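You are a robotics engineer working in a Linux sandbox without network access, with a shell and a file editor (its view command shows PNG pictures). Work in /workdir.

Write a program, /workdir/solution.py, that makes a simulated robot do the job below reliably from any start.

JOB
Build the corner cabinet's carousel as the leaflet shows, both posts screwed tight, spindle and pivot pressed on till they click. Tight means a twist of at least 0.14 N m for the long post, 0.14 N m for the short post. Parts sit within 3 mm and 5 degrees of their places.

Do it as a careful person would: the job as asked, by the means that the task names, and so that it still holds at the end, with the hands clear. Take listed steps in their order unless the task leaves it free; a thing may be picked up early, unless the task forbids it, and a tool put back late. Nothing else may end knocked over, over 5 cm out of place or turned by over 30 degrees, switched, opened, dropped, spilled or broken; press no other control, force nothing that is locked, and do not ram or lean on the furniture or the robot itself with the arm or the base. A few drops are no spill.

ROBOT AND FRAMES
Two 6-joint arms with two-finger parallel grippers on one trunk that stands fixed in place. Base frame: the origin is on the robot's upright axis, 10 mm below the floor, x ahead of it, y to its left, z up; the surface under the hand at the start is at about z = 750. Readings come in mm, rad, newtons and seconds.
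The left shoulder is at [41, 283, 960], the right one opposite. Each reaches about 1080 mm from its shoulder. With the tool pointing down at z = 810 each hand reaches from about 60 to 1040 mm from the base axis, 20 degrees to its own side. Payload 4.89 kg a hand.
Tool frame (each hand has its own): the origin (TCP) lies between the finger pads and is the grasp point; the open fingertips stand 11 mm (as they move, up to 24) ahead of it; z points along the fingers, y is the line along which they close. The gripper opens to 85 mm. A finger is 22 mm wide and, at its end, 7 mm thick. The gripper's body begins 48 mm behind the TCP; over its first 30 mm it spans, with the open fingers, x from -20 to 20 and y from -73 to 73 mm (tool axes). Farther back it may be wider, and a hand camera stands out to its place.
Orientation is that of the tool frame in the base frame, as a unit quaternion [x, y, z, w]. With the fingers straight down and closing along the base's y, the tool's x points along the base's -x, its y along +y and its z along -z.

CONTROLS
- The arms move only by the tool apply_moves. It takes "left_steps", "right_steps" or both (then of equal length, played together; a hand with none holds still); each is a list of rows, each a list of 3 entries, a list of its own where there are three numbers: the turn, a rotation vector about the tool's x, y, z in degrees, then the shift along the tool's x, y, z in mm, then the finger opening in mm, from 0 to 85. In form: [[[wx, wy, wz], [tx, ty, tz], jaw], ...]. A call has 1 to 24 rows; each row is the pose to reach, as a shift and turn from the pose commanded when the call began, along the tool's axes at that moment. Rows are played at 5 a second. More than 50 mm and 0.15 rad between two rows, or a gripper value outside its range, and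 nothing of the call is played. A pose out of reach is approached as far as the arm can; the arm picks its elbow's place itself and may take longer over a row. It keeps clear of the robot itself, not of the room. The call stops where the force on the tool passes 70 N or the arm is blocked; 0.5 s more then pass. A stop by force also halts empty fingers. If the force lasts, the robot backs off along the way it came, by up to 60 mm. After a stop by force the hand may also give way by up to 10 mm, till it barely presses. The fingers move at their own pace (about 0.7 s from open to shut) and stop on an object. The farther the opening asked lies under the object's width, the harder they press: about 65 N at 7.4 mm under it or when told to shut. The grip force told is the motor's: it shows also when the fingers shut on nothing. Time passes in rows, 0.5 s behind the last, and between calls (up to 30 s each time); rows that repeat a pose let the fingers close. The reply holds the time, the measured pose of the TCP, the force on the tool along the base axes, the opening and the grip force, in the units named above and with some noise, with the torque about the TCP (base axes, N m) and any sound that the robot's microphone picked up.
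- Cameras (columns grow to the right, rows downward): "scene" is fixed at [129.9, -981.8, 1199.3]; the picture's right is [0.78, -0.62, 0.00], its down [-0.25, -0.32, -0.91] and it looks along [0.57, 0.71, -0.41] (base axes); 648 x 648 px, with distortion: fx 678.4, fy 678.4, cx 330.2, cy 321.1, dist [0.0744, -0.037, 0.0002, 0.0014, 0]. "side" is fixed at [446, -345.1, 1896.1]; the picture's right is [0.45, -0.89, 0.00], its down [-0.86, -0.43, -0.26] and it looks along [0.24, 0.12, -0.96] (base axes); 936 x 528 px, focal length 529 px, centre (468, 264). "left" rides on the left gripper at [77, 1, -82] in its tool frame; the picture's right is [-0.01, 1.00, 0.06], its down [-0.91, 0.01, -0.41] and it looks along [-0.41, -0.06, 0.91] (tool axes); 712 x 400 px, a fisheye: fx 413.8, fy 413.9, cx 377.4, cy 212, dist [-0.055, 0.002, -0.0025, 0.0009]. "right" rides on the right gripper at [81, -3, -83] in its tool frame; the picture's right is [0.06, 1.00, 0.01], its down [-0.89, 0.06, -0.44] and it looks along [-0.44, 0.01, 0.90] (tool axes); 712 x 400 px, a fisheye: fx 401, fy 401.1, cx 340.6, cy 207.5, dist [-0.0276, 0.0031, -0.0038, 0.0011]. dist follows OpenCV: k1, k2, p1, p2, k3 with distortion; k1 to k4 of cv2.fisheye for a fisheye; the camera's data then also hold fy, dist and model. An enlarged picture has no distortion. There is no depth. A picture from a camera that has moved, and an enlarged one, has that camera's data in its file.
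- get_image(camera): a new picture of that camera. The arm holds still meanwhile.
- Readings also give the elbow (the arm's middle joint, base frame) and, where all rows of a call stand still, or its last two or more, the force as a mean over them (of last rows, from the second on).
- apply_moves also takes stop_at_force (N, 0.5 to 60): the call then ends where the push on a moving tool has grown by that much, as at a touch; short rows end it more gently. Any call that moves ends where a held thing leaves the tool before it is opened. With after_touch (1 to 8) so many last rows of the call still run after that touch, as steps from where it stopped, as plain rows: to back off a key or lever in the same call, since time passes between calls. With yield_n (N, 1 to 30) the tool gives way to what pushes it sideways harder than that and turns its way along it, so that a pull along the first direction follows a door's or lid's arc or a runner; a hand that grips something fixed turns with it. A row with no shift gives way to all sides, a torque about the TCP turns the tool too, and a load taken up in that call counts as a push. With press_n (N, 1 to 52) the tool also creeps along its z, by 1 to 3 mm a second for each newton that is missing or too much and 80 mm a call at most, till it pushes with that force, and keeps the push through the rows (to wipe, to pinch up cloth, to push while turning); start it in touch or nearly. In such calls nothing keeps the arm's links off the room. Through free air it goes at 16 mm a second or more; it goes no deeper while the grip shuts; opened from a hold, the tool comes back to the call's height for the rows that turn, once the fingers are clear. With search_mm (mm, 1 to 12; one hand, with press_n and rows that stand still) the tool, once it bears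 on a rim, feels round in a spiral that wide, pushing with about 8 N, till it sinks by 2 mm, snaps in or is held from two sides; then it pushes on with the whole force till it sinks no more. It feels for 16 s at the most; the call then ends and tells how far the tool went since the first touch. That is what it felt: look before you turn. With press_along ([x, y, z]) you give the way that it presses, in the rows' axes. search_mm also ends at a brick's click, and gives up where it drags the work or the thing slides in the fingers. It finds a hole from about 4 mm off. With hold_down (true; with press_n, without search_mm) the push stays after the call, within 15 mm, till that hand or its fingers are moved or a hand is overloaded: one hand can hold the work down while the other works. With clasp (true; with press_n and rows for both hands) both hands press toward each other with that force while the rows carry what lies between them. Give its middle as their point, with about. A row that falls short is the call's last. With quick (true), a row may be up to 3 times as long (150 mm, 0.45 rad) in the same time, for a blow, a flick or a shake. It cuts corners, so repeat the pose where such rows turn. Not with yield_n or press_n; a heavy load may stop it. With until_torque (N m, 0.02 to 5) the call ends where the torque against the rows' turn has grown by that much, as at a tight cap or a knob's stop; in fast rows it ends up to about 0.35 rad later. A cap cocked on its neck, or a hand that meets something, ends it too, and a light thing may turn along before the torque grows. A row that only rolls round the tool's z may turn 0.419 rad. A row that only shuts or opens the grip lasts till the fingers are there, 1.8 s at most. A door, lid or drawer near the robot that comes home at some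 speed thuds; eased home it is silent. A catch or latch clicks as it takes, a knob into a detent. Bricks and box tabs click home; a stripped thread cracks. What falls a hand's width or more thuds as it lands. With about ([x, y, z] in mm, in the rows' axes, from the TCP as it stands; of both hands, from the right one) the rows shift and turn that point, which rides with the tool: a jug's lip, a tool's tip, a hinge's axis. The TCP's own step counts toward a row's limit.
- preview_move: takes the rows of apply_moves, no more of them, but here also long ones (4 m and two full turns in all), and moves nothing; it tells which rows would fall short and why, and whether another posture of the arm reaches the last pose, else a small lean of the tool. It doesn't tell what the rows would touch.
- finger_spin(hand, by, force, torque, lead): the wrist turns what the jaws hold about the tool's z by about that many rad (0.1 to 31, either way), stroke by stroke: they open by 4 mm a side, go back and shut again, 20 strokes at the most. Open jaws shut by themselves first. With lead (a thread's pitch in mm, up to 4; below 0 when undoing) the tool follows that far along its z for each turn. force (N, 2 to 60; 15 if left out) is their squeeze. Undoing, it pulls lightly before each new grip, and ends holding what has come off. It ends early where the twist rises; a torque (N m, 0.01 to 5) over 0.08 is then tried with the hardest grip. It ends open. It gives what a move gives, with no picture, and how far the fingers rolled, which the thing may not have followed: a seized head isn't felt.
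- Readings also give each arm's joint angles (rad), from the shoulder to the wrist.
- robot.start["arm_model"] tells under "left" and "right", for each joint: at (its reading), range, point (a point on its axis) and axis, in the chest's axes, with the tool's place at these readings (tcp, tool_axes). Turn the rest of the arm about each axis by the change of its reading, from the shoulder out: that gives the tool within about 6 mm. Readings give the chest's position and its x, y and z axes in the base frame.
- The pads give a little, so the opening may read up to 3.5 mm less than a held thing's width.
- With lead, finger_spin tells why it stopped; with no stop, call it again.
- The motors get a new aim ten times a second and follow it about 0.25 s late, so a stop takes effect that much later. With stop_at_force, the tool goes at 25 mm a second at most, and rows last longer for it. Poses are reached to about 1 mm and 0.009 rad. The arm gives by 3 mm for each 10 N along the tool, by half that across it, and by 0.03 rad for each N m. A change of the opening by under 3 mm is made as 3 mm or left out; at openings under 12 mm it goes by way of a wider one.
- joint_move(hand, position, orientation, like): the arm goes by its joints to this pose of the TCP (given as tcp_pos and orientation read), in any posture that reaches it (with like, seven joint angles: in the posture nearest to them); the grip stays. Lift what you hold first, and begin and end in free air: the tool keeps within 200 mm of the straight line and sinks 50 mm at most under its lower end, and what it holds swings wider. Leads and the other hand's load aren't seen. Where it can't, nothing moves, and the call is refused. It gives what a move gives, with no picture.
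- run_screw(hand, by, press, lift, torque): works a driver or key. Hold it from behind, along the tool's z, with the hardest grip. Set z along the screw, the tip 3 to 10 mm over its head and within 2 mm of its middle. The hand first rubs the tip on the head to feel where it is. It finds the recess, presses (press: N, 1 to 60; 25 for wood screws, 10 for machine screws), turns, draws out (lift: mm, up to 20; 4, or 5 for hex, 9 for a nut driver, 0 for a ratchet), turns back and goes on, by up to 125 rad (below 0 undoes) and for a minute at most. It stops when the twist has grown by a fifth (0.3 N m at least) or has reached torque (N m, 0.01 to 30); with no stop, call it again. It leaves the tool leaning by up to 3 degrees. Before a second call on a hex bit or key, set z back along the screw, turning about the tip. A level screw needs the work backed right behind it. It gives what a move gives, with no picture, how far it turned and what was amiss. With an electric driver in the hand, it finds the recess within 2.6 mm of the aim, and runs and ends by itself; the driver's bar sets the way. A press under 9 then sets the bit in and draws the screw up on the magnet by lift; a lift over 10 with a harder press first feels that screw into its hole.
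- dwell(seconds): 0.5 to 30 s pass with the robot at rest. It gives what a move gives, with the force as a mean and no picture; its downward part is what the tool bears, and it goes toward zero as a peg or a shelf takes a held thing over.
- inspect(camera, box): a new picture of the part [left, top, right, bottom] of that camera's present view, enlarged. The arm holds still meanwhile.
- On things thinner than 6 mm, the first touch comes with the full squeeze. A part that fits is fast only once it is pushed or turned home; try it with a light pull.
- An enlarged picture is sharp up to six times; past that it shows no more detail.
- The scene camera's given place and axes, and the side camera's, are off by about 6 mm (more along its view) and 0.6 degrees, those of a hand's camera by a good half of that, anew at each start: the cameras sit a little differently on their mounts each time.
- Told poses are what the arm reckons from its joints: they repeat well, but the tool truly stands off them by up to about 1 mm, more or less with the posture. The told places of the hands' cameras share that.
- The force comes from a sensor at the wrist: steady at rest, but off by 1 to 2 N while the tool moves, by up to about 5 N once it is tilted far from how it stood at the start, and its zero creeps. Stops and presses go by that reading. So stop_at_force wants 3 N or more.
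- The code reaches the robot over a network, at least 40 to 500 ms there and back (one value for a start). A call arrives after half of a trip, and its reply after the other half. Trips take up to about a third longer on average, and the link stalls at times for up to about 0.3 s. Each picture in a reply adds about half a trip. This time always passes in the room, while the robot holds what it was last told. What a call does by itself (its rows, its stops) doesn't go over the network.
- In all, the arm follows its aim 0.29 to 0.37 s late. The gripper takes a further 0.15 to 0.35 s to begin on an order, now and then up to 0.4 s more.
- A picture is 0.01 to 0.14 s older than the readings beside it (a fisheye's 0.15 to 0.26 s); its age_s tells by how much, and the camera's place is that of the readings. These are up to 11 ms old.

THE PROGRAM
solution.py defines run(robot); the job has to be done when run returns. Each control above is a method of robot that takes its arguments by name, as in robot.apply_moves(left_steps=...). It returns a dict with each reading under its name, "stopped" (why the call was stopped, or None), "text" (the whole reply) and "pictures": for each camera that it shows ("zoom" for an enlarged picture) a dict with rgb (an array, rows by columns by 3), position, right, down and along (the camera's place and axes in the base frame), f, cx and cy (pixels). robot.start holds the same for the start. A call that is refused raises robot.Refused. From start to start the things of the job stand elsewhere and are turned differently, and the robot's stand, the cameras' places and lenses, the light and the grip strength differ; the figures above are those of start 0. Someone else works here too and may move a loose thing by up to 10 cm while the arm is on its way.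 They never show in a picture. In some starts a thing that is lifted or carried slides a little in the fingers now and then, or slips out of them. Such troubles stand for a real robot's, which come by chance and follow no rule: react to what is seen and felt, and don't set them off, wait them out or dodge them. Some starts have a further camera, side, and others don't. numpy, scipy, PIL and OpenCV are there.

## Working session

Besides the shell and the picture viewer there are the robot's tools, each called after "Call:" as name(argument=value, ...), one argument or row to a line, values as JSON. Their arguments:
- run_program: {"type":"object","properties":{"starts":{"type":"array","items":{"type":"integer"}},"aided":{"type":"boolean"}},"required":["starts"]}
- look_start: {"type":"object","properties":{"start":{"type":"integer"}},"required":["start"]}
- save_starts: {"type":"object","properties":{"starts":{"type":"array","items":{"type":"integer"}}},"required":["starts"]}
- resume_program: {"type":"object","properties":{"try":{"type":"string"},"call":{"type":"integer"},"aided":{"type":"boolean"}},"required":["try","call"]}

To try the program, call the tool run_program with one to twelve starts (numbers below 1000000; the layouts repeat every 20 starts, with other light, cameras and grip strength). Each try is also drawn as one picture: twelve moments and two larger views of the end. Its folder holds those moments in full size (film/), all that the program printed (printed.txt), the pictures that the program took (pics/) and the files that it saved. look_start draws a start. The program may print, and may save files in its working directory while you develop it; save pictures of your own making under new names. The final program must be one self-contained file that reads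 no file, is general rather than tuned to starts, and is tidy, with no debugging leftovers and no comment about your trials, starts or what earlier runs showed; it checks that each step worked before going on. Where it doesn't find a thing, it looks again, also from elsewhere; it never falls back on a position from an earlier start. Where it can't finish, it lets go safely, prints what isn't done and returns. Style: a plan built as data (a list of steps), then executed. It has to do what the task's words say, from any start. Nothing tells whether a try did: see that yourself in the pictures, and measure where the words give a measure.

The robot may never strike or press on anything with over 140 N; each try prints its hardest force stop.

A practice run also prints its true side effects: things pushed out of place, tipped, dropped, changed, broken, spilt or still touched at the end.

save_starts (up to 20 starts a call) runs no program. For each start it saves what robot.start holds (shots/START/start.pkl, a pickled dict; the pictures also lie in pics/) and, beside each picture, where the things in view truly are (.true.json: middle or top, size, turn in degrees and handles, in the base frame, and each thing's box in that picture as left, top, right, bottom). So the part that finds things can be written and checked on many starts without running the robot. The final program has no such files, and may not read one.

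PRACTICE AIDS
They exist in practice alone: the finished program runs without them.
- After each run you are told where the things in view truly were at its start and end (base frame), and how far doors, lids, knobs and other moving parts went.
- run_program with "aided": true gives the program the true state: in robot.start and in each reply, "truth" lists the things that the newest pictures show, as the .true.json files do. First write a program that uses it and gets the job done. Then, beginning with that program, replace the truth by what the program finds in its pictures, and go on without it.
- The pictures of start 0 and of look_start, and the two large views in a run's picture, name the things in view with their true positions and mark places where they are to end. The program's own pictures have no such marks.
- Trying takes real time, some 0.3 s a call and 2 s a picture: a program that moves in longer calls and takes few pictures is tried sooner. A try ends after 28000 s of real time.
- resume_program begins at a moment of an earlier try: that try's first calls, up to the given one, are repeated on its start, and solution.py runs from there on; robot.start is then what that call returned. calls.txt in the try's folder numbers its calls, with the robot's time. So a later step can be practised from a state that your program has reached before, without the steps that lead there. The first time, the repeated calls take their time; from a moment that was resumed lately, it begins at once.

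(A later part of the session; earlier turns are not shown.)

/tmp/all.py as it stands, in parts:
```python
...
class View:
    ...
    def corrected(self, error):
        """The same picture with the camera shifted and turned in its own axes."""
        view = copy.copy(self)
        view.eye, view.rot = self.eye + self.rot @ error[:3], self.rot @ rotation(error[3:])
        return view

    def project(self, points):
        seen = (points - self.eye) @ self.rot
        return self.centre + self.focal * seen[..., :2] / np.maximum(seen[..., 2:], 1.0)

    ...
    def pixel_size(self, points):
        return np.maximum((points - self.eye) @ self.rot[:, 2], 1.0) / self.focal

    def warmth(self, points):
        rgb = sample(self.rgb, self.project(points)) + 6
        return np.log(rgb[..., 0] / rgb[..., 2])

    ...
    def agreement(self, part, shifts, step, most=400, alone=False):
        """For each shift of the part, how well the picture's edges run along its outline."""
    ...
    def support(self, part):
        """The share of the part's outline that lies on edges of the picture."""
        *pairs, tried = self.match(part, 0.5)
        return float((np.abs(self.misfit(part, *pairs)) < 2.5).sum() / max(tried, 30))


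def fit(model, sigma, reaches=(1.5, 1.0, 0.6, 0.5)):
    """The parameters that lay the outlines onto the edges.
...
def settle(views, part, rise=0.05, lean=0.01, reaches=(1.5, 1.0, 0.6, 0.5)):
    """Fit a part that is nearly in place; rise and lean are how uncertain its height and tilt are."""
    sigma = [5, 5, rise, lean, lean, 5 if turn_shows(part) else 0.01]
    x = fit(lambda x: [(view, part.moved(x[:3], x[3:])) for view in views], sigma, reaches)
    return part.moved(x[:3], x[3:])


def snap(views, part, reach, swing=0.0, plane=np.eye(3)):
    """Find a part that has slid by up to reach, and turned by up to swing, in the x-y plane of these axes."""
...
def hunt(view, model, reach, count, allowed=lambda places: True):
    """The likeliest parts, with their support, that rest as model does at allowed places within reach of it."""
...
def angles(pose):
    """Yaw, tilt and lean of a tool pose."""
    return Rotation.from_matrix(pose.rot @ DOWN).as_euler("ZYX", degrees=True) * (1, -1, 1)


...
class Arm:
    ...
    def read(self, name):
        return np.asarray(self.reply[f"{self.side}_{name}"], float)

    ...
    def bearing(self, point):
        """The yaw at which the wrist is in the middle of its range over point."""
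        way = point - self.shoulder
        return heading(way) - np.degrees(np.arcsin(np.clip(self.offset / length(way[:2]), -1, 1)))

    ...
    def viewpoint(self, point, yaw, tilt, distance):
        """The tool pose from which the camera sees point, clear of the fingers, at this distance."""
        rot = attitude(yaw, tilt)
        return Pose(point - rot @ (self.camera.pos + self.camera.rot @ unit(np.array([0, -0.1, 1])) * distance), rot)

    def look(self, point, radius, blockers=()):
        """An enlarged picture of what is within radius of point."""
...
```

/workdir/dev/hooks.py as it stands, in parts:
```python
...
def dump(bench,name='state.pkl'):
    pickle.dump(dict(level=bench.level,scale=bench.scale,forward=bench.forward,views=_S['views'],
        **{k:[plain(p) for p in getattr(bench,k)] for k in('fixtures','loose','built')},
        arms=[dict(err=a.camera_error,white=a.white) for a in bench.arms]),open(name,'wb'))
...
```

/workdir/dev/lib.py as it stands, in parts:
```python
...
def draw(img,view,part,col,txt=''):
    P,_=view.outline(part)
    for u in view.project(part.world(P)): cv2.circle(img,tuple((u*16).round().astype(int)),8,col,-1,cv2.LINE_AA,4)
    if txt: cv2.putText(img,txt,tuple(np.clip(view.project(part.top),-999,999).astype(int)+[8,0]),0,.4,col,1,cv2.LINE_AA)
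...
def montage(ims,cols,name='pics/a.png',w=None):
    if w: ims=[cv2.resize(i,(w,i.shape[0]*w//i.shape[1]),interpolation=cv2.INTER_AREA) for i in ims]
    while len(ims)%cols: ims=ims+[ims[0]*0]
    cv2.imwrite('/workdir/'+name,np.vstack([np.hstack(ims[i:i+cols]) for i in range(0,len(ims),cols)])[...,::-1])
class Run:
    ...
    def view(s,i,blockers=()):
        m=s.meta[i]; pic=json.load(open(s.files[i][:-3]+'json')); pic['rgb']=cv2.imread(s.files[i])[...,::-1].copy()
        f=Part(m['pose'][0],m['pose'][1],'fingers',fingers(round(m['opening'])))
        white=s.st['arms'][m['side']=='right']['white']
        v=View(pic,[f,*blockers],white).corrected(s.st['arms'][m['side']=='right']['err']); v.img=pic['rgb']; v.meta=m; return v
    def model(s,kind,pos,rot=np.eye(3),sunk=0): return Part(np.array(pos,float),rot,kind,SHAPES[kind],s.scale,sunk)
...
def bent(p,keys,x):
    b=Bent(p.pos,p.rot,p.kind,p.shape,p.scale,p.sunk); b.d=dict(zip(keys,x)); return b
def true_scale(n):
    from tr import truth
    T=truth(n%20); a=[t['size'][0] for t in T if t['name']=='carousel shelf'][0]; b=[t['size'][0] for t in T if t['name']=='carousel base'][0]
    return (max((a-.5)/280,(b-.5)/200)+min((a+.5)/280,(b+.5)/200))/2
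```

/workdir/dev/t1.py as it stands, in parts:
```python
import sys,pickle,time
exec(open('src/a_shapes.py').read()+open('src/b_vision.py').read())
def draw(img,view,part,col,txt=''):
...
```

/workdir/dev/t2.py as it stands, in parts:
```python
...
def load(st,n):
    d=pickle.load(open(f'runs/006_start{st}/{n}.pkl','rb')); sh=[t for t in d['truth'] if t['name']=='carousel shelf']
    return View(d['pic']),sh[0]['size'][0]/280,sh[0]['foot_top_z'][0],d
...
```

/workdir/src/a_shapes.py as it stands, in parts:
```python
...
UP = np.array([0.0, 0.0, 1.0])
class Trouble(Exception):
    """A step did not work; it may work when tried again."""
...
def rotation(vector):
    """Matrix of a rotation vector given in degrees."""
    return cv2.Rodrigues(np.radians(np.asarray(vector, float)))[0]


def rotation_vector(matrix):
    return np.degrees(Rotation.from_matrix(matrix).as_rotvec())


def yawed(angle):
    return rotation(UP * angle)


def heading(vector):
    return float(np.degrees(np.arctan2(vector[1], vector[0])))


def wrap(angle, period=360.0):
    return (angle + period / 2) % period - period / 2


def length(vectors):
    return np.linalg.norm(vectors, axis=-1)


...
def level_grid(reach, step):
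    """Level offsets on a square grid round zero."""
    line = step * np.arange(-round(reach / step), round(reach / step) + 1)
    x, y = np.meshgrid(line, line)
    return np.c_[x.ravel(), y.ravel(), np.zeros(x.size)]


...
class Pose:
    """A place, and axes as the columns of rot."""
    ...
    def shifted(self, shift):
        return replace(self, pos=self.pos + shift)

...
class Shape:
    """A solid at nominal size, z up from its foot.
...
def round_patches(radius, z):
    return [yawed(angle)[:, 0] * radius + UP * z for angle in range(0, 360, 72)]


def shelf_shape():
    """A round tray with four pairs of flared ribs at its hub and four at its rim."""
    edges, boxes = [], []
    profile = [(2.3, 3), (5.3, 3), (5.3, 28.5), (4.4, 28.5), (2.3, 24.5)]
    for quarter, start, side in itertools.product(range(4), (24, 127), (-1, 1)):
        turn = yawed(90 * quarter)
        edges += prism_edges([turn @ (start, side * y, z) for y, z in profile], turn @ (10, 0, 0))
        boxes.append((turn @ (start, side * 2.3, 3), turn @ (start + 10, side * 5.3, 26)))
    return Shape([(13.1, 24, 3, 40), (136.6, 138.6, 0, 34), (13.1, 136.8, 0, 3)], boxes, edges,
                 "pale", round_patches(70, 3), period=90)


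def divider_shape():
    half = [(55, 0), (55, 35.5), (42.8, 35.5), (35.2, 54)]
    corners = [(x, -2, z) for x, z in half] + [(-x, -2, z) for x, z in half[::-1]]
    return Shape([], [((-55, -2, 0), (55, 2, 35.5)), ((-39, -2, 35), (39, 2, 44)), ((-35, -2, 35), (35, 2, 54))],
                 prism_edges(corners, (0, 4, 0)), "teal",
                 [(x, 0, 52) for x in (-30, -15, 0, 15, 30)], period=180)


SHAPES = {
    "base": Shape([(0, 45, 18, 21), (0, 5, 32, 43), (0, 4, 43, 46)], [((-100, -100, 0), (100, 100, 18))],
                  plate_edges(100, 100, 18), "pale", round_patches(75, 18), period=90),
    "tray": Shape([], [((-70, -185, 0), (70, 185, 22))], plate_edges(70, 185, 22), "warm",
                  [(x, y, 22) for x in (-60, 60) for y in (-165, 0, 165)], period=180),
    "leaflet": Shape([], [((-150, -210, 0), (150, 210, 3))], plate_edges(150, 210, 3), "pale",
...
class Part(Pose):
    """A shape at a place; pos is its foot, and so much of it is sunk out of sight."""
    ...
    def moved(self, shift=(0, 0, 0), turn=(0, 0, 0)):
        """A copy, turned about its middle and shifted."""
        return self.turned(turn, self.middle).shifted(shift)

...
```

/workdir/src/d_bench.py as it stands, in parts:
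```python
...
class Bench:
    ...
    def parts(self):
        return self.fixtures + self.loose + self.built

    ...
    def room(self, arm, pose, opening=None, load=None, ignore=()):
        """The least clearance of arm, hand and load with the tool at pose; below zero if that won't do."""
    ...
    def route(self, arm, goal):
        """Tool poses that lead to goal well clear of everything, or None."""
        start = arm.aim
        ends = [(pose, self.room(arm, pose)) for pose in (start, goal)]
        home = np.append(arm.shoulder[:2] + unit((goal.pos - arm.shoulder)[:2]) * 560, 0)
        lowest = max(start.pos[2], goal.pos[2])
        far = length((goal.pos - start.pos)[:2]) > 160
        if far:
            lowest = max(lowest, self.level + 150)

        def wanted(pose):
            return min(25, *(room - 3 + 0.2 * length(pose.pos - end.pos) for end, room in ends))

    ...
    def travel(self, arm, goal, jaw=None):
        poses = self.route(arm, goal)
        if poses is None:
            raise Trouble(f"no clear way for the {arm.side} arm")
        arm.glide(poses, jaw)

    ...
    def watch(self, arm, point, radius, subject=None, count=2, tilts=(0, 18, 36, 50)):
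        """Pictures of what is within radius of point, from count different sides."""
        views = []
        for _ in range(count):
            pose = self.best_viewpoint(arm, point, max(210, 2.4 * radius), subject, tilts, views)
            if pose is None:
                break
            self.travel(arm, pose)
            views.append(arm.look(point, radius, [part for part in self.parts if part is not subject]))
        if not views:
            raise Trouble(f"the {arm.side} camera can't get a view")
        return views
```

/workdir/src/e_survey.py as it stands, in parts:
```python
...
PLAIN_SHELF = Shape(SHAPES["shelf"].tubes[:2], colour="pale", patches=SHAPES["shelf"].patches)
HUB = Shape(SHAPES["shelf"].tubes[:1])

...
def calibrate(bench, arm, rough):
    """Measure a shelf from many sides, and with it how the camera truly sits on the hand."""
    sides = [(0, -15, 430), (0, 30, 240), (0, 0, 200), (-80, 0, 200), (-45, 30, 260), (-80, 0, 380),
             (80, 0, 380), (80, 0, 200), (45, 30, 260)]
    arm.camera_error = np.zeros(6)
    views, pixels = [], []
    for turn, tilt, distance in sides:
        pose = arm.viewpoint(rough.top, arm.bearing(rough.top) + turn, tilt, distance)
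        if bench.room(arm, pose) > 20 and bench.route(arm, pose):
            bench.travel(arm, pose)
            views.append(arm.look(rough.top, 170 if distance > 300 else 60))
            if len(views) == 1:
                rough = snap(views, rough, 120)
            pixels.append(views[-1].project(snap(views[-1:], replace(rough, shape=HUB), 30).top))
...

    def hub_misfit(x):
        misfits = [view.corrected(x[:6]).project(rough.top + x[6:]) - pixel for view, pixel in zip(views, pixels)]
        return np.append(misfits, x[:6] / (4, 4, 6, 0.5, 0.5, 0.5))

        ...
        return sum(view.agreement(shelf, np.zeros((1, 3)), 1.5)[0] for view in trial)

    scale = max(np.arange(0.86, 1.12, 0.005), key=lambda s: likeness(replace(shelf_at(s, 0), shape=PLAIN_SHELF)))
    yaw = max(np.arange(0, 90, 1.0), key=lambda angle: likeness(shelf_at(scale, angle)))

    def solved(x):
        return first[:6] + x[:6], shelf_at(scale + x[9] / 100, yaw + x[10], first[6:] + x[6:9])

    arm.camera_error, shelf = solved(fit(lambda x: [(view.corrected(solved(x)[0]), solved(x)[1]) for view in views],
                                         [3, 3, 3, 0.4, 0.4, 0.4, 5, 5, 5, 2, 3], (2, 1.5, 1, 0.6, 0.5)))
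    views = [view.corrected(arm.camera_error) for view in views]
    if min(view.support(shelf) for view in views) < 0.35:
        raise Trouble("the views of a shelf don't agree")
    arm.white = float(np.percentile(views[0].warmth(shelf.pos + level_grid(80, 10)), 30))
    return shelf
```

```bash
cd /workdir && python3 - <<'E'
s=open('src/a_shapes.py').read()
s=s.replace('[(2.3, 3), (5.3, 3), (5.3, 28.5), (4.4, 28.5), (2.3, 24.5)]','[(2.35, 3.2), (5.45, 3.2), (5.45, 30.3), (4.3, 30.3), (2.35, 24.2)]')
s=s.replace('(24, 127)','(24, 126.8)').replace('side * 2.3, 3), turn @ (start + 10, side * 5.3, 26)','side * 2.35, 3), turn @ (start + 10, side * 5.45, 27)')
s=s.replace('[(13.1, 24, 3, 40), (136.6, 138.6, 0, 34), (13.1, 136.8, 0, 3)]','[(13.1, 24.4, 3.2, 40), (136.6, 139.6, 0, 35), (13.1, 136.6, 0, 3.2)]')
s=s.replace('half = [(55, 0), (55, 35.5)','half = [(55.3, 0), (55.3, 35.5)').replace('((-55, -2, 0), (55, 2, 35.5))','((-55.3, -2, 0), (55.3, 2, 35.5))')
open('src/a_shapes.py','w').write(s)
s=open('src/d_bench.py').read()
s=s.replace('''        home = np.append(arm''','''        if ends[1][1] < 0:
            return None
        home = np.append(arm''')
s=s.replace('ends = [(pose, self.room(arm, pose)) for pose in (start, goal)]','ends = [(start, max(-10, self.room(arm, start))), (goal, self.room(arm, goal))]')
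open('src/d_bench.py','w').write(s)
s=open('src/e_survey.py').read()
a=s.index('    views, pixels = [], []'); b=s.index('    def hub_misfit')
s=s[:a]+'''    views = []
    for turn, tilt, distance in sides:
        pose = arm.viewpoint(rough.top, arm.bearing(rough.top) + turn, tilt, distance)
        if bench.room(arm, pose) > 20 and bench.route(arm, pose):
            bench.travel(arm, pose)
            views.append(arm.look(rough.top, 170 if distance > 300 else 60))
            if len(views) == 1:
                rough = snap(views, rough, 120)
    if len(views) < 5:
        raise Trouble("too few views of a shelf")
    arm.camera_error, shelf = solve_camera(views, rough)
    views = [view.corrected(arm.camera_error) for view in views]
    if min(view.support(shelf) for view in views) < 0.4:
        raise Trouble("the views of a shelf don't agree")
    arm.white = float(np.percentile(views[0].warmth(shelf.pos + level_grid(80, 10)), 30))
    return shelf


def solve_camera(views, rough):
    """The camera's error and the shelf, with its size, that make the views agree."""
    pixels = [view.project(snap([view], replace(rough, shape=HUB), 30).top) for view in views]

'''+s[b:]
a=s.index('    arm.camera_error, shelf = solved(')
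s=s[:a]+'''    return solved(fit(lambda x: [(view.corrected(solved(x)[0]), solved(x)[1]) for view in views],
                      [3, 3, 3, 0.4, 0.4, 0.4, 5, 5, 5, 2, 3], (2, 1.5, 1, 1, 0.6, 0.5)))
'''
open('src/e_survey.py','w').write(s)
E
cat > dev/t5.py <<'E'
from lib import *
for name in sys.argv[1:]:
  r=Run(name)
  for k,side in enumerate(('left','right')):
    idx=[i for i,m in enumerate(r.meta) if m['side']==side and m['white'] is None][1:]
    r.st['arms'][k]['err']=np.zeros(6); V=[r.view(i) for i in idx]; sh=r.parts[k]
    rough=snap(V[:1],Part(np.r_[sh.pos[:2],745],np.eye(3),'shelf',PLAIN_SHELF,round(sh.scale/.04)*.04-.01),100)
    e,sh=solve_camera(V,rough); V=[v.corrected(e) for v in V]
    t=min((t for t in V[0].meta['truth'] if t['name']=='carousel shelf'),key=lambda t:length(t['centre']-sh.pos))
    d=np.array([settle([v],sh,reaches=(1,.5)).pos-sh.pos for v in V])
    print(name,side[0],e,'ds%%=%.2f'%(100*(sh.scale-true_scale(int(name.split('start')[1])))),(sh.middle-t['centre']).round(1),'%.1f'%wrap(heading(sh.rot[:,0])-t['yaw'],90),'sup %.2f'%min(v.support(sh) for v in V),'res %.2f'%length(d).max())
    r.st['arms'][k]['err']=e; r.st['loose'][k].update(pos=sh.pos,rot=sh.rot,scale=sh.scale)
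  r.st['level']=np.mean([p['pos'][2] for p in r.st['loose']]); r.st['scale']=np.mean([p['scale'] for p in r.st['loose']])
  pickle.dump(r.st,open(r.dir+'/state.pkl','wb'))
E
(python3 dev/t5.py 007_start12 008_start1 008_start5 008_start7 > /tmp/o1 & python3 dev/t5.py 008_start8 008_start14 008_start18 > /tmp/o2; wait; cat /tmp/o1 /tmp/o2)
```

```text
007_start12 l [ 0.51 -0.01  3.6   0.15  0.35  0.01] ds%=-0.01 [ 1.2  0.2 -0.6] -0.0 sup 0.73 res 0.56
007_start12 r [-1.14 -3.1   8.58  0.35  0.05  0.12] ds%=0.32 [ 0.3 -0.1 -0.7] -0.2 sup 0.79 res 0.34
008_start1 l [-4.76 -1.76 -2.72 -0.08 -0.08 -0.35] ds%=-0.04 [ 0.7  0.4 -0.2] -0.3 sup 0.79 res 0.37
008_start1 r [ 1.    4.15 -3.93  0.32  0.    0.22] ds%=-0.03 [-0.4 -0.1 -1.1] 0.3 sup 0.78 res 0.66
008_start5 l [-2.17 -1.49  3.98  0.11  0.15 -0.04] ds%=-4.08 [-0.3  0.6  0.7] 0.3 sup 0.55 res 0.42
008_start5 r [-0.15  0.09  1.15 -0.09 -0.09 -0.41] ds%=0.21 [ 0.1 -0.6 -0.4] -0.0 sup 0.77 res 0.25
008_start7 l [-1.16  2.75 -1.61  0.37 -0.55  0.58] ds%=0.74 [ 1.7  2.  -1.2] 0.1 sup 0.36 res 1.11
008_start7 r [-0.26  0.87  2.02  0.02 -0.13  0.4 ] ds%=0.19 [-0.   0.7 -1.3] -0.2 sup 0.74 res 0.34
008_start8 l [ 0.8   0.37 -6.25 -0.08  0.45 -0.  ] ds%=-0.03 [-0.3  0.1 -0.8] -0.1 sup 0.76 res 0.24
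008_start8 r [ -2.48   3.08 -10.62  -0.18   0.26  -0.06] ds%=0.01 [ 0.3 -0.  -0.3] 0.1 sup 0.77 res 0.35
008_start14 l [ 0.93  0.07  5.55 -0.19 -0.02  0.49] ds%=0.52 [ 0.6  0.7 -0.2] -0.2 sup 0.75 res 0.48
008_start14 r [-2.2  -0.67 -5.88 -0.1   0.09  0.42] ds%=0.09 [ 0.1 -0.2  0. ] -0.3 sup 0.76 res 0.49
008_start18 l [-0.68 -1.97 -3.45 -0.12 -0.26  0.32] ds%=0.34 [-0.1  0.1  0. ] -0.0 sup 0.77 res 0.37
008_start18 r [ 0.07 -0.78  0.23 -0.23 -0.01 -0.11] ds%=0.22 [-0.   0.4  0.1] 0.3 sup 0.78 res 0.28
```

```bash
cd /workdir && python3 - <<'E'
s=open('src/a_shapes.py').read()
s=s.replace('def shelf_shape():','def shelf_shape(rim=True):')
s=s.replace('range(4), (24, 126.8), (-1, 1))','range(4), (24, 126.8) if rim else (24,), (-1, 1))')
a=s.index('    return Shape([(13.1, 24.4'); b=s.index('def divider_shape')
s=s[:a]+'''    tubes = [(13.1, 24.4, 3.2, 40), (136.6, 139.6, 0, 35), (13.1, 136.6, 0, 3.2)]
    return Shape(tubes if rim else tubes[:1], boxes, edges, "pale", round_patches(70, 3), period=90)


'''+s[b:]
open('src/a_shapes.py','w').write(s)
s=open('src/e_survey.py').read()
s=s.replace('HUB = Shape(SHAPES["shelf"].tubes[:1])','PLAIN_HUB = Shape(SHAPES["shelf"].tubes[:1])\nHUB = shelf_shape(rim=False)')
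a=s.index('def solve_camera')
s=s[:a]+'''def solve_camera(views, rough):
    """The camera's error and the shelf, with its size, that make the views agree."""
    pixels = [view.project(snap([view], replace(rough, shape=PLAIN_HUB), 30).top) for view in views]

    def hub_misfit(x):
        misfits = [view.corrected(x[:6]).project(rough.top + x[6:]) - pixel for view, pixel in zip(views, pixels)]
        return np.append(misfits, x[:6] / (4, 4, 6, 0.5, 0.5, 0.5))

    def resized(part, factor):
        return replace(part, pos=part.top + factor * (part.pos - part.top), scale=part.scale * factor)

    def likeness(part):
        return sum(view.corrected(error).agreement(part, np.zeros((1, 3)), 1.0)[0] for view in views)

    def solved(x):
        return error + x[:6], resized(shelf.moved(x[6:9], UP * x[9]), 1 + x[10] / 100)

    first = least_squares(hub_misfit, np.zeros(9), loss="soft_l1", f_scale=3).x
    error, shelf = first[:6], replace(rough.shifted(first[6:]), shape=HUB)
    shelf = max((shelf.moved(turn=UP * yaw) for yaw in range(90)), key=likeness)
    for shape, spread in ((HUB, 0.08), (SHAPES["shelf"], 0.02)):
        shelf = replace(shelf, shape=shape)
        shelf = max((resized(shelf, 1 + change) for change in np.linspace(-spread, spread, 21)), key=likeness)
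        error, shelf = solved(fit(lambda x: [(view.corrected(solved(x)[0]), solved(x)[1]) for view in views],
                                  [3, 3, 3, 0.4, 0.4, 0.4, 5, 5, 5, 3, 2], (2, 1.5, 1, 0.6, 0.5)))
    return error, shelf
'''
open('src/e_survey.py','w').write(s)
E
(python3 dev/t5.py 007_start12 008_start1 008_start5 008_start7 > /tmp/o1 & python3 dev/t5.py 008_start8 008_start14 008_start18 > /tmp/o2; wait; cat /tmp/o1 /tmp/o2 | sed 's/\[[^]]*\] ds/ ds/')
```

```text
007_start12 l  ds%=-0.05 [ 1.2  0.2 -0.6] -0.0 sup 0.74 res 0.56
007_start12 r  ds%=0.08 [ 0.4 -0.1 -0.7] -0.2 sup 0.79 res 0.34
008_start1 l  ds%=-0.05 [ 0.7  0.4 -0.2] -0.3 sup 0.79 res 0.37
008_start1 r  ds%=-10.51 [ 0.1  2.  20. ] 1.1 sup 0.10 res 0.39
008_start5 l  ds%=0.16 [-0.2  0.5 -0.6] 0.3 sup 0.78 res 0.30
008_start5 r  ds%=0.19 [ 0.1 -0.6 -0.4] 0.0 sup 0.77 res 0.25
008_start7 l  ds%=0.41 [ 1.1  1.5 -1.4] -0.4 sup 0.35 res 1.52
008_start7 r  ds%=0.15 [-0.   0.7 -1.3] -0.2 sup 0.74 res 0.34
008_start8 l  ds%=-0.00 [-0.3  0.1 -0.8] -0.1 sup 0.76 res 0.24
008_start8 r  ds%=0.12 [ 0.3 -0.  -0.2] 0.1 sup 0.77 res 0.35
008_start14 l  ds%=0.39 [ 0.6  0.7 -0.3] -0.3 sup 0.75 res 0.49
008_start14 r  ds%=0.20 [ 0.1 -0.2  0. ] -0.3 sup 0.76 res 0.51
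008_start18 l  ds%=0.33 [-0.1  0.1  0. ] -0.0 sup 0.77 res 0.37
008_start18 r  ds%=0.19 [-0.   0.4  0.1] 0.3 sup 0.78 res 0.29
```

```bash
cd /workdir && cat > /tmp/t.py <<'E'
import sys; sys.path.insert(0,'dev')
from lib import *
ims=[]
for name,k,c in (('008_start1',1,(645,-399)),('008_start7',0,(484,157))):
    r=Run(name); side=('left','right')[k]
    idx=[i for i,m in enumerate(r.meta) if m['side']==side and m['white'] is None][1:]
    r.st['arms'][k]['err']=np.zeros(6); V=[r.view(i) for i in idx]
    rough=snap(V[:1],Part(np.r_[c,745.],np.eye(3),'shelf',PLAIN_SHELF,.99),100)
    for v in V:
        draw(v.img,v,snap([v], replace(rough, shape=PLAIN_HUB), 30),(255,0,255)); ims.append(v.img)
montage(ims,6,w=260)
E
python3 /tmp/t.py
```

```text
(no output)
```

View /workdir/pics/a.png

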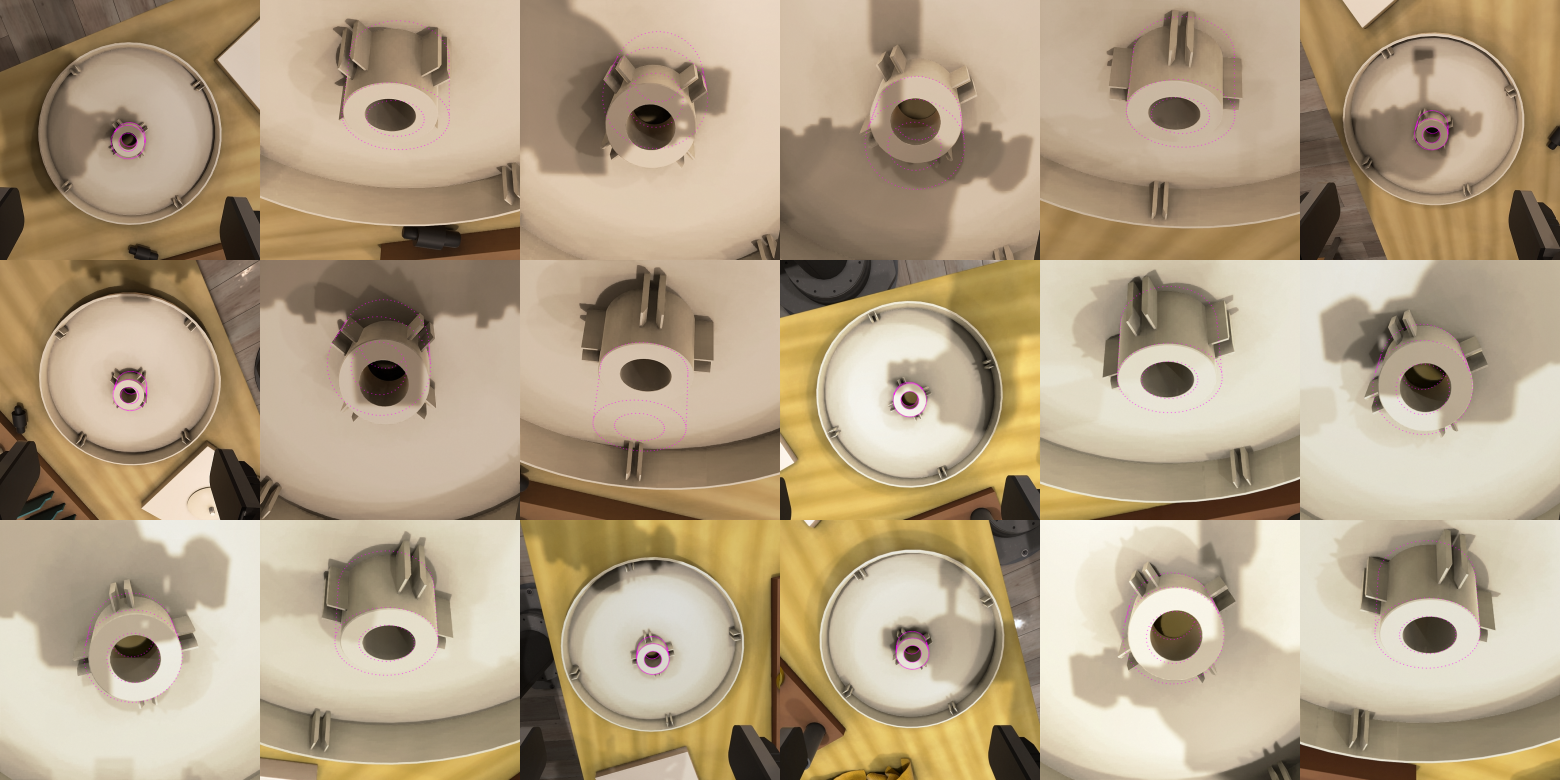

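```bash
cd /workdir && python3 - <<'E'
s=open('src/e_survey.py').read()
s=s.replace('''    pixels = [view.project(snap([view], replace(rough, shape=PLAIN_HUB), 30).top) for view in views]
''','''    pixels = [hub_pixel(view, rough) for view in views]
''')
s=s.replace('''def solve_camera(''','''def hub_pixel(view, rough):
    """Where the top of a shelf's hub is in the picture, whatever its distance."""
    hub = replace(rough, shape=PLAIN_HUB)
    hubs = [snap([view], hub.shifted(share * (hub.top - view.eye)), 30) for share in np.linspace(-0.18, 0.18, 13)]
    return view.project(max(hubs, key=lambda part: view.agreement(part, np.zeros((1, 3)), 0.5)[0]).top)


def solve_camera(''')
open('src/e_survey.py','w').write(s)
E
time (python3 dev/t5.py 007_start12 008_start1 008_start5 008_start7 > /tmp/o1 & python3 dev/t5.py 008_start8 008_start14 008_start18 > /tmp/o2; wait; cat /tmp/o1 /tmp/o2 | sed 's/\[[^]]*\] ds/ ds/')
cat > dev/t6.py <<'E'
from lib import *
ims=[]
for name in sys.argv[1:]:
    r=Run(name); idx=[i for i,m in enumerate(r.meta) if m['white'] is not None]; fw=r.st['forward']; mid=(r.parts[0].pos+r.parts[1].pos)/2
    V=[r.view(i,r.parts) for i in idx]; t0=time.time()
    B=hunt(V[0],r.model('base',mid),220,3); print(name,'base',[round(a,2) for a,_ in B],round(time.time()-t0)); draw(V[0].img,V[0],B[0][1],(255,0,255))
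    for k,sg in((2,-1),(7,1)):
        t0=time.time(); T=hunt(V[k],r.model('tray',mid+yawed(fw)@(250,sg*250,0)),250,4); tr=T[0][1]
        keys=[('x',70),('y',185),('z',22)]; W=[V[k],V[k+1],V[k+2],V[k-1]]
        x=fit(lambda x:[(v,bent(tr.moved(x[:3],UP*x[3]),keys,x[4:])) for v in W],[5,5,.1,3,5,5,1],(5,4,3,2,1,.6))
        print(' tray',[round(a,2) for a,_ in T],round(time.time()-t0),x[4:]+[70,185,22],((tr.pos-mid)@yawed(fw)).round(),round(wrap(heading(tr.rot[:,0])-fw,180))); draw(V[k].img,V[k],tr,(255,0,255))
    L=r.model('leaflet',mid+yawed(fw)@(450,0,130),yawed(fw)@rotation([0,-60,0])); W=[V[1],V[6]]
    L=snap(W,L,120,15); print(' leaf',((L.pos-mid)@yawed(fw)).round(),[v.support(L) for v in W]); draw(V[6].img,V[6],L,(255,0,255))
    ims+=[V[0].img,V[2].img,V[7].img,V[6].img]
montage(ims,4,w=420)
E
python3 dev/t6.py 007_start12 008_start14 008_start7
```

```text
007_start12 l  ds%=-0.06 [ 1.2  0.2 -0.6] -0.0 sup 0.74 res 0.56
007_start12 r  ds%=0.07 [ 0.4 -0.1 -0.7] -0.2 sup 0.79 res 0.34
008_start1 l  ds%=-0.01 [ 0.7  0.4 -0.3] -0.3 sup 0.79 res 0.36
008_start1 r  ds%=-0.04 [-0.4 -0.1 -1.1] 0.3 sup 0.78 res 0.65
008_start5 l  ds%=0.16 [-0.2  0.5 -0.6] 0.3 sup 0.78 res 0.30
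008_start5 r  ds%=0.18 [ 0.1 -0.6 -0.4] 0.0 sup 0.77 res 0.25
008_start7 l  ds%=-1.82 [ 1.1  1.6 -0.5] -0.3 sup 0.42 res 1.16
008_start7 r  ds%=0.15 [-0.   0.7 -1.3] -0.2 sup 0.74 res 0.34
008_start8 l  ds%=-0.00 [-0.3  0.1 -0.8] -0.1 sup 0.76 res 0.24
008_start8 r  ds%=0.12 [ 0.3 -0.  -0.2] 0.1 sup 0.77 res 0.35
008_start14 l  ds%=0.39 [ 0.6  0.7 -0.3] -0.3 sup 0.75 res 0.49
008_start14 r  ds%=0.20 [ 0.1 -0.2  0. ] -0.3 sup 0.76 res 0.51
008_start18 l  ds%=0.33 [-0.1  0.1  0. ] -0.0 sup 0.77 res 0.37
008_start18 r  ds%=0.20 [-0.   0.4  0.1] 0.3 sup 0.78 res 0.29
007_start12 base [0.86, 0.25, 0.21] 2
 tray [0.69, 0.33, 0.16, 0.16] 3 [ 71.67 184.82  21.16] [ 310. -223.   -0.] 17
 tray [0.67, 0.41, 0.34, 0.3] 3 [ 75.09 184.98  20.84] [297. 275.  -0.] 0
 leaf [442.  11. 130.] [0.5, 0.7094594594594594]
008_start14 base [0.87, 0.51, 0.16] 2
 tray [0.73, 0.48, 0.47, 0.44] 2 [ 70.74 185.24  20.98] [ 283. -237.   -0.] -3
 tray [0.68, 0.64, 0.57, 0.49] 2 [ 71.98 184.79  21.06] [293. 253.  -0.] -3
 leaf [ 517. -101.  130.] [0.5035971223021583, 0.626984126984127]
008_start7 base [0.8, 0.28, 0.2] 1
 tray [0.59, 0.48, 0.45, 0.34] 3 [ 75.62 186.63  21.27] [ 288. -193.    0.] 10
 tray [0.76, 0.52, 0.5, 0.45] 2 [ 66.21 187.03  17.46] [278. 292.  -0.] 8
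 leaf [487. 108. 130.] [0.7835820895522388, 0.656934306569343]
real	1m3.530s
user	1m46.968s
sys	0m0.622s
```

View /workdir/pics/a.png

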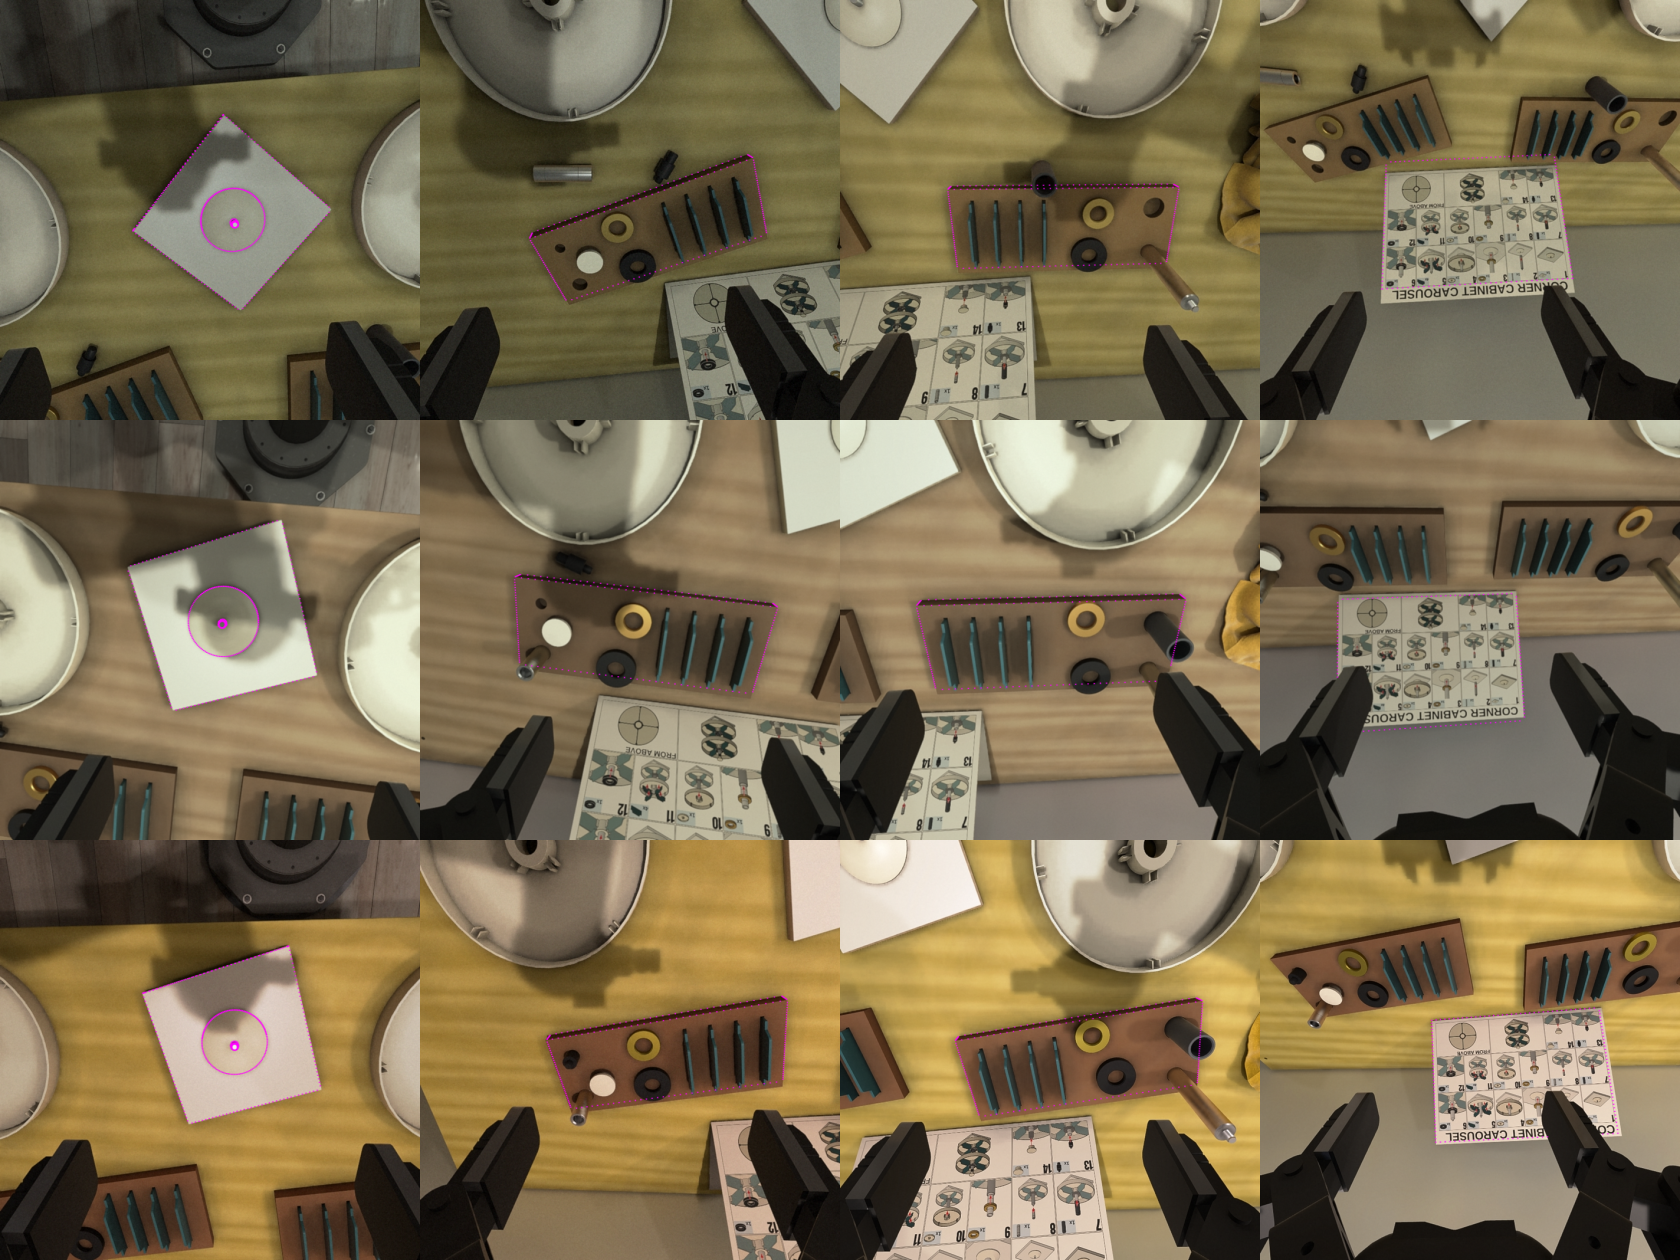

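```bash
cd /workdir && cat > /tmp/t.py <<'E'
import sys; sys.path.insert(0,'dev')
from lib import *
for name,k in (('008_start7',0),('008_start14',1),('008_start1',1)):
    r=Run(name); side=('left','right')[k]
    idx=[i for i,m in enumerate(r.meta) if m['side']==side and m['white'] is None]
    sh=r.parts[k]; top=sh.top; sh.scale=true_scale(int(name[9:])); sh.pos+=top-sh.top
    for a,i in zip(idx,idx[1:]):
        v=r.view(i); p=settle([v],snap([v],sh,6,3),reaches=(1,.5))
        m=r.meta[i]; ang=lambda m:angles(Pose(*m['pose']))
        print(name,(p.pos-sh.pos)[:2],round(rotation_vector(p.rot@sh.rot.T)[2],2),'sup %.2f'%v.support(p),'moved',(m['pose'][0]-r.meta[a]['pose'][0]).round(),(ang(m)-ang(r.meta[a])).round()[:2],json.load(open(r.files[i][:-3]+'json'))['age_s'])
E
python3 /tmp/t.py; sed -n 6,14p runs/008_start7/calls.txt
```

```text
008_start7 [1.1  0.26] 0.11 sup 0.54 moved [  40. -104.  -81.] [-15. -25.] 0.175
008_start7 [0.21 0.2 ] 0.18 sup 0.70 moved [ -81.   26. -208.] [ 0. 45.] 0.164
008_start7 [0.88 0.03] 0.05 sup 0.64 moved [ 81. -22. -15.] [ -0. -29.] 0.166
008_start7 [-0.02 -0.77] -0.13 sup 0.72 moved [-14.   7.   0.] [-80.  -0.] 0.185
008_start7 [-1.22  0.79] 0.47 sup 0.63 moved [-46.  81.  27.] [35. 30.] 0.169
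008_start7 [0.62 0.19] 0.12 sup 0.59 moved [ 47. -15. 142.] [-35. -30.] 0.185
008_start7 [1.83 0.93] 0.06 sup 0.56 moved [  -1. -120.   -1.] [160.   0.] 0.173
008_start7 [-0.02  0.23] -0.02 sup 0.69 moved [  23.   60. -168.] [-0.  0.] 0.178
008_start7 [1.39 0.32] 0.38 sup 0.85 moved [-88. -57.  27.] [-35.  30.] 0.175
008_start14 [0.11 0.4 ] 0.01 sup 0.76 moved [218. -33. -80.] [ -3. -25.] 0.164
008_start14 [ 0.23 -0.25] 0.04 sup 0.84 moved [-104.   -7. -196.] [ 0. 45.] 0.17
008_start14 [-0.25 -0.05] 0.07 sup 0.84 moved [ 87.  -8. -24.] [  0. -30.] 0.178
008_start14 [0.06 0.07] 0.0 sup 0.89 moved [ -3. -37.   1.] [-80.  -0.] 0.164
008_start14 [0.07 0.04] -0.02 sup 0.89 moved [-57.  95.  37.] [35. 30.] 0.167
008_start14 [-0.16  0.23] 0.04 sup 0.76 moved [ 64. -40. 135.] [-35. -30.] 0.186
008_start14 [ 0.11 -0.28] -0.03 sup 0.76 moved [-65. -58.  -1.] [160.   0.] 0.164
008_start14 [-0.01  0.2 ] 0.0 sup 0.85 moved [  25.   49. -171.] [ 0. -1.] 0.182
008_start14 [-0.43 -0.3 ] 0.04 sup 0.85 moved [-62. -61.  37.] [-35.  30.] 0.158
008_start1 [-0.11 -0.08] 0.01 sup 0.77 moved [ 176. -128.  -91.] [-11. -25.] 0.234
008_start1 [-0.66  0.01] 0.0 sup 0.88 moved [ -65.    2. -215.] [-0. 45.] 0.237
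008_start1 [-0.03  0.03] -0.02 sup 0.86 moved [ 78. -18.  -9.] [  0. -30.] 0.221
008_start1 [0.06 0.04] 0.01 sup 0.88 moved [ 5.  0. -0.] [-80.   0.] 0.24
008_start1 [ 0.02 -0.1 ] -0.05 sup 0.92 moved [-54.  82.  22.] [35. 30.] 0.216
008_start1 [ 0.1  -0.27] 0.03 sup 0.80 moved [ 64. -10. 143.] [-35. -30.] 0.228
008_start1 [-0.02 -0.06] -0.04 sup 0.80 moved [ -50. -142.    0.] [160.  -0.] 0.218
008_start1 [0.13 0.13] -0.04 sup 0.86 moved [  34.   66. -165.] [0. 0.] 0.221
008_start1 [0.11 0.13] 0.01 sup 0.88 moved [-81. -49.  22.] [-35.  30.] 0.22
6 18.6 s apply_moves
7 18.9 s inspect
8 21.3 s apply_moves
9 21.5 s inspect
10 23.5 s apply_moves
11 23.7 s inspect
12 27.1 s apply_moves
13 27.4 s inspect
14 30.0 s apply_moves
```

```bash
cd /workdir && cat > /tmp/t.py <<'E'
import sys; sys.path.insert(0,'dev')
from lib import *
r=Run('008_start7'); k=0
idx=[i for i,m in enumerate(r.meta) if m['side']=='left' and m['white'] is None][1:]
sh=r.parts[k]; top=sh.top; sh.scale=true_scale(7); sh.pos+=top-sh.top
r.st['arms'][0]['err']=np.zeros(6)
V=[r.view(i) for i in idx]; H=[]
for v in V:
    best=max((snap([v],sh.shifted(a*(sh.top-v.eye)),12) for a in np.linspace(-.06,.06,25)),key=lambda p:v.agreement(p,np.zeros((1,3)),.5)[0])
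    p=settle([v],best,rise=5); H.append(p); print(p.top,'%.2f'%v.support(p),round(heading(p.rot[:,0]),2),(p.top-v.eye)@v.rot)
px=[v.project(p.top) for v,p in zip(V,H)]
def f(x): return np.concatenate([np.r_[(v.corrected(x[:6]).project(top+x[6:])-u)*v.pixel_size(top),.3*(length(top+x[6:]-v.corrected(x[:6]).eye)-length(p.top-v.eye))] for v,u,p in zip(V,px,H)])
s=least_squares(f,np.zeros(9)); print(s.x,top+s.x[6:]); print(f(s.x).reshape(-1,3).T)
E
python3 /tmp/t.py; grep " l " runs/008_start7/log.txt | head -11 | cut -c1-110
```

```text
[488.46 164.38 775.58] 0.68 7.19 [  0.09 -41.21 437.01]
[484.39 162.25 776.97] 0.70 7.95 [ -3.51 -31.3  241.88]
[485.64 162.13 774.61] 0.87 8.73 [ -2.17 -25.39 206.94]
[488.84 158.77 775.48] 0.87 8.7 [  2.24 -19.93 209.22]
[487.23 161.26 774.86] 0.81 8.46 [ -0.1  -32.95 266.31]
[490.76 159.33 775.11] 0.69 7.37 [  5.22 -37.98 389.31]
[482.1  160.64 776.48] 0.81 8.68 [  3.83 -45.99 383.35]
[481.56 159.21 775.47] 0.67 7.37 [  2.86 -29.81 204.31]
[481.65 160.23 778.68] 0.67 7.63 [ -1.29 -35.65 256.3 ]
[-3.73  0.95  1.49  0.4  -1.76 14.97 -0.54  0.91 -1.53] [484.57 159.46 774.46]
[[ 0.09 -0.03  0.44  0.29 -0.01 -0.41  0.43 -0.37 -0.44]
 [-0.37  0.09  0.36 -0.82  0.55  0.84 -0.31  0.56 -0.89]
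 [-0.2   0.27 -0.42 -0.19 -0.29 -0.23  0.15  0.02  0.9 ]]
[1 2]   l 6  [ 449.6  252.4 1194.5] [ 0.1 10.2 -0. ] F [ 0.  -0.5 -0.3] T [0.08 0.01 0.01] o 85.2 0.1  
[6 19]   l 5  [ 489.7  147.9 1113.2] [-15.3 -14.9  -0.2] F [-0.1 -0.5 -0.2] T [ 0.09 -0.01 -0.04] o 85.2 0.2  
[8 21]   l 7  [408.5 173.9 904.8] [-15.3  29.7   0.2] F [ 0.6  0.2 -0.8] T [-0.03  0.03  0.02] o 85.2 0.1  
[10 24]   l 5  [489.9 151.7 889.6] [-15.3   0.2   0. ] F [ 0.2 -0.1 -0.1] T [ 0.02  0.02 -0.01] o 85.2 0.2  
[12 27]   l 12  [475.8 158.9 889.7] [-95.4  -0.    0. ] F [ 0.6 -0.4 -0.2] T [ 0.06  0.08 -0.01] o 85.2 0.1  
[14 30]   l 8  [430.1 239.5 916.8] [-60.3  29.9  -0.3] F [-0.1  1.  -1.5] T [-0.19 -0.06 -0.02] o 85.2 0.1  
[16 33]   l 8  [ 476.9  224.3 1058.4] [-95.6  -0.1  -0.1] F [ 0.3 -0.2 -0.6] T [ 0.04  0.04 -0.02] o 85.2 0.1 
[18 39]   l 23  [ 475.9  104.7 1057.8] [64.7 -0.1 -0.1] F [0.3 0.4 0.2] T [-0.06  0.04  0.  ] o 85.2 0.0  
[20 41]   l 5  [499.2 164.5 889.7] [64.6 -0.1 -0.1] F [ 0.3 -0.5  0.2] T [0.07 0.06 0.01] o 85.2 0.0  
[22 44]   l 8  [411.3 107.2 916.9] [29.8 30.2  0. ] F [ 0.7 -0.4 -0.4] T [0.05 0.06 0.08] o 85.2 0.1  
[24 58]   l 18  [ 390.4  525.5 1144.4] [40.2 -0.1 -0.3] F [ 0.  -0.4 -0.1] T [ 0.08  0.   -0.01] o 85.2 0.1  
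```

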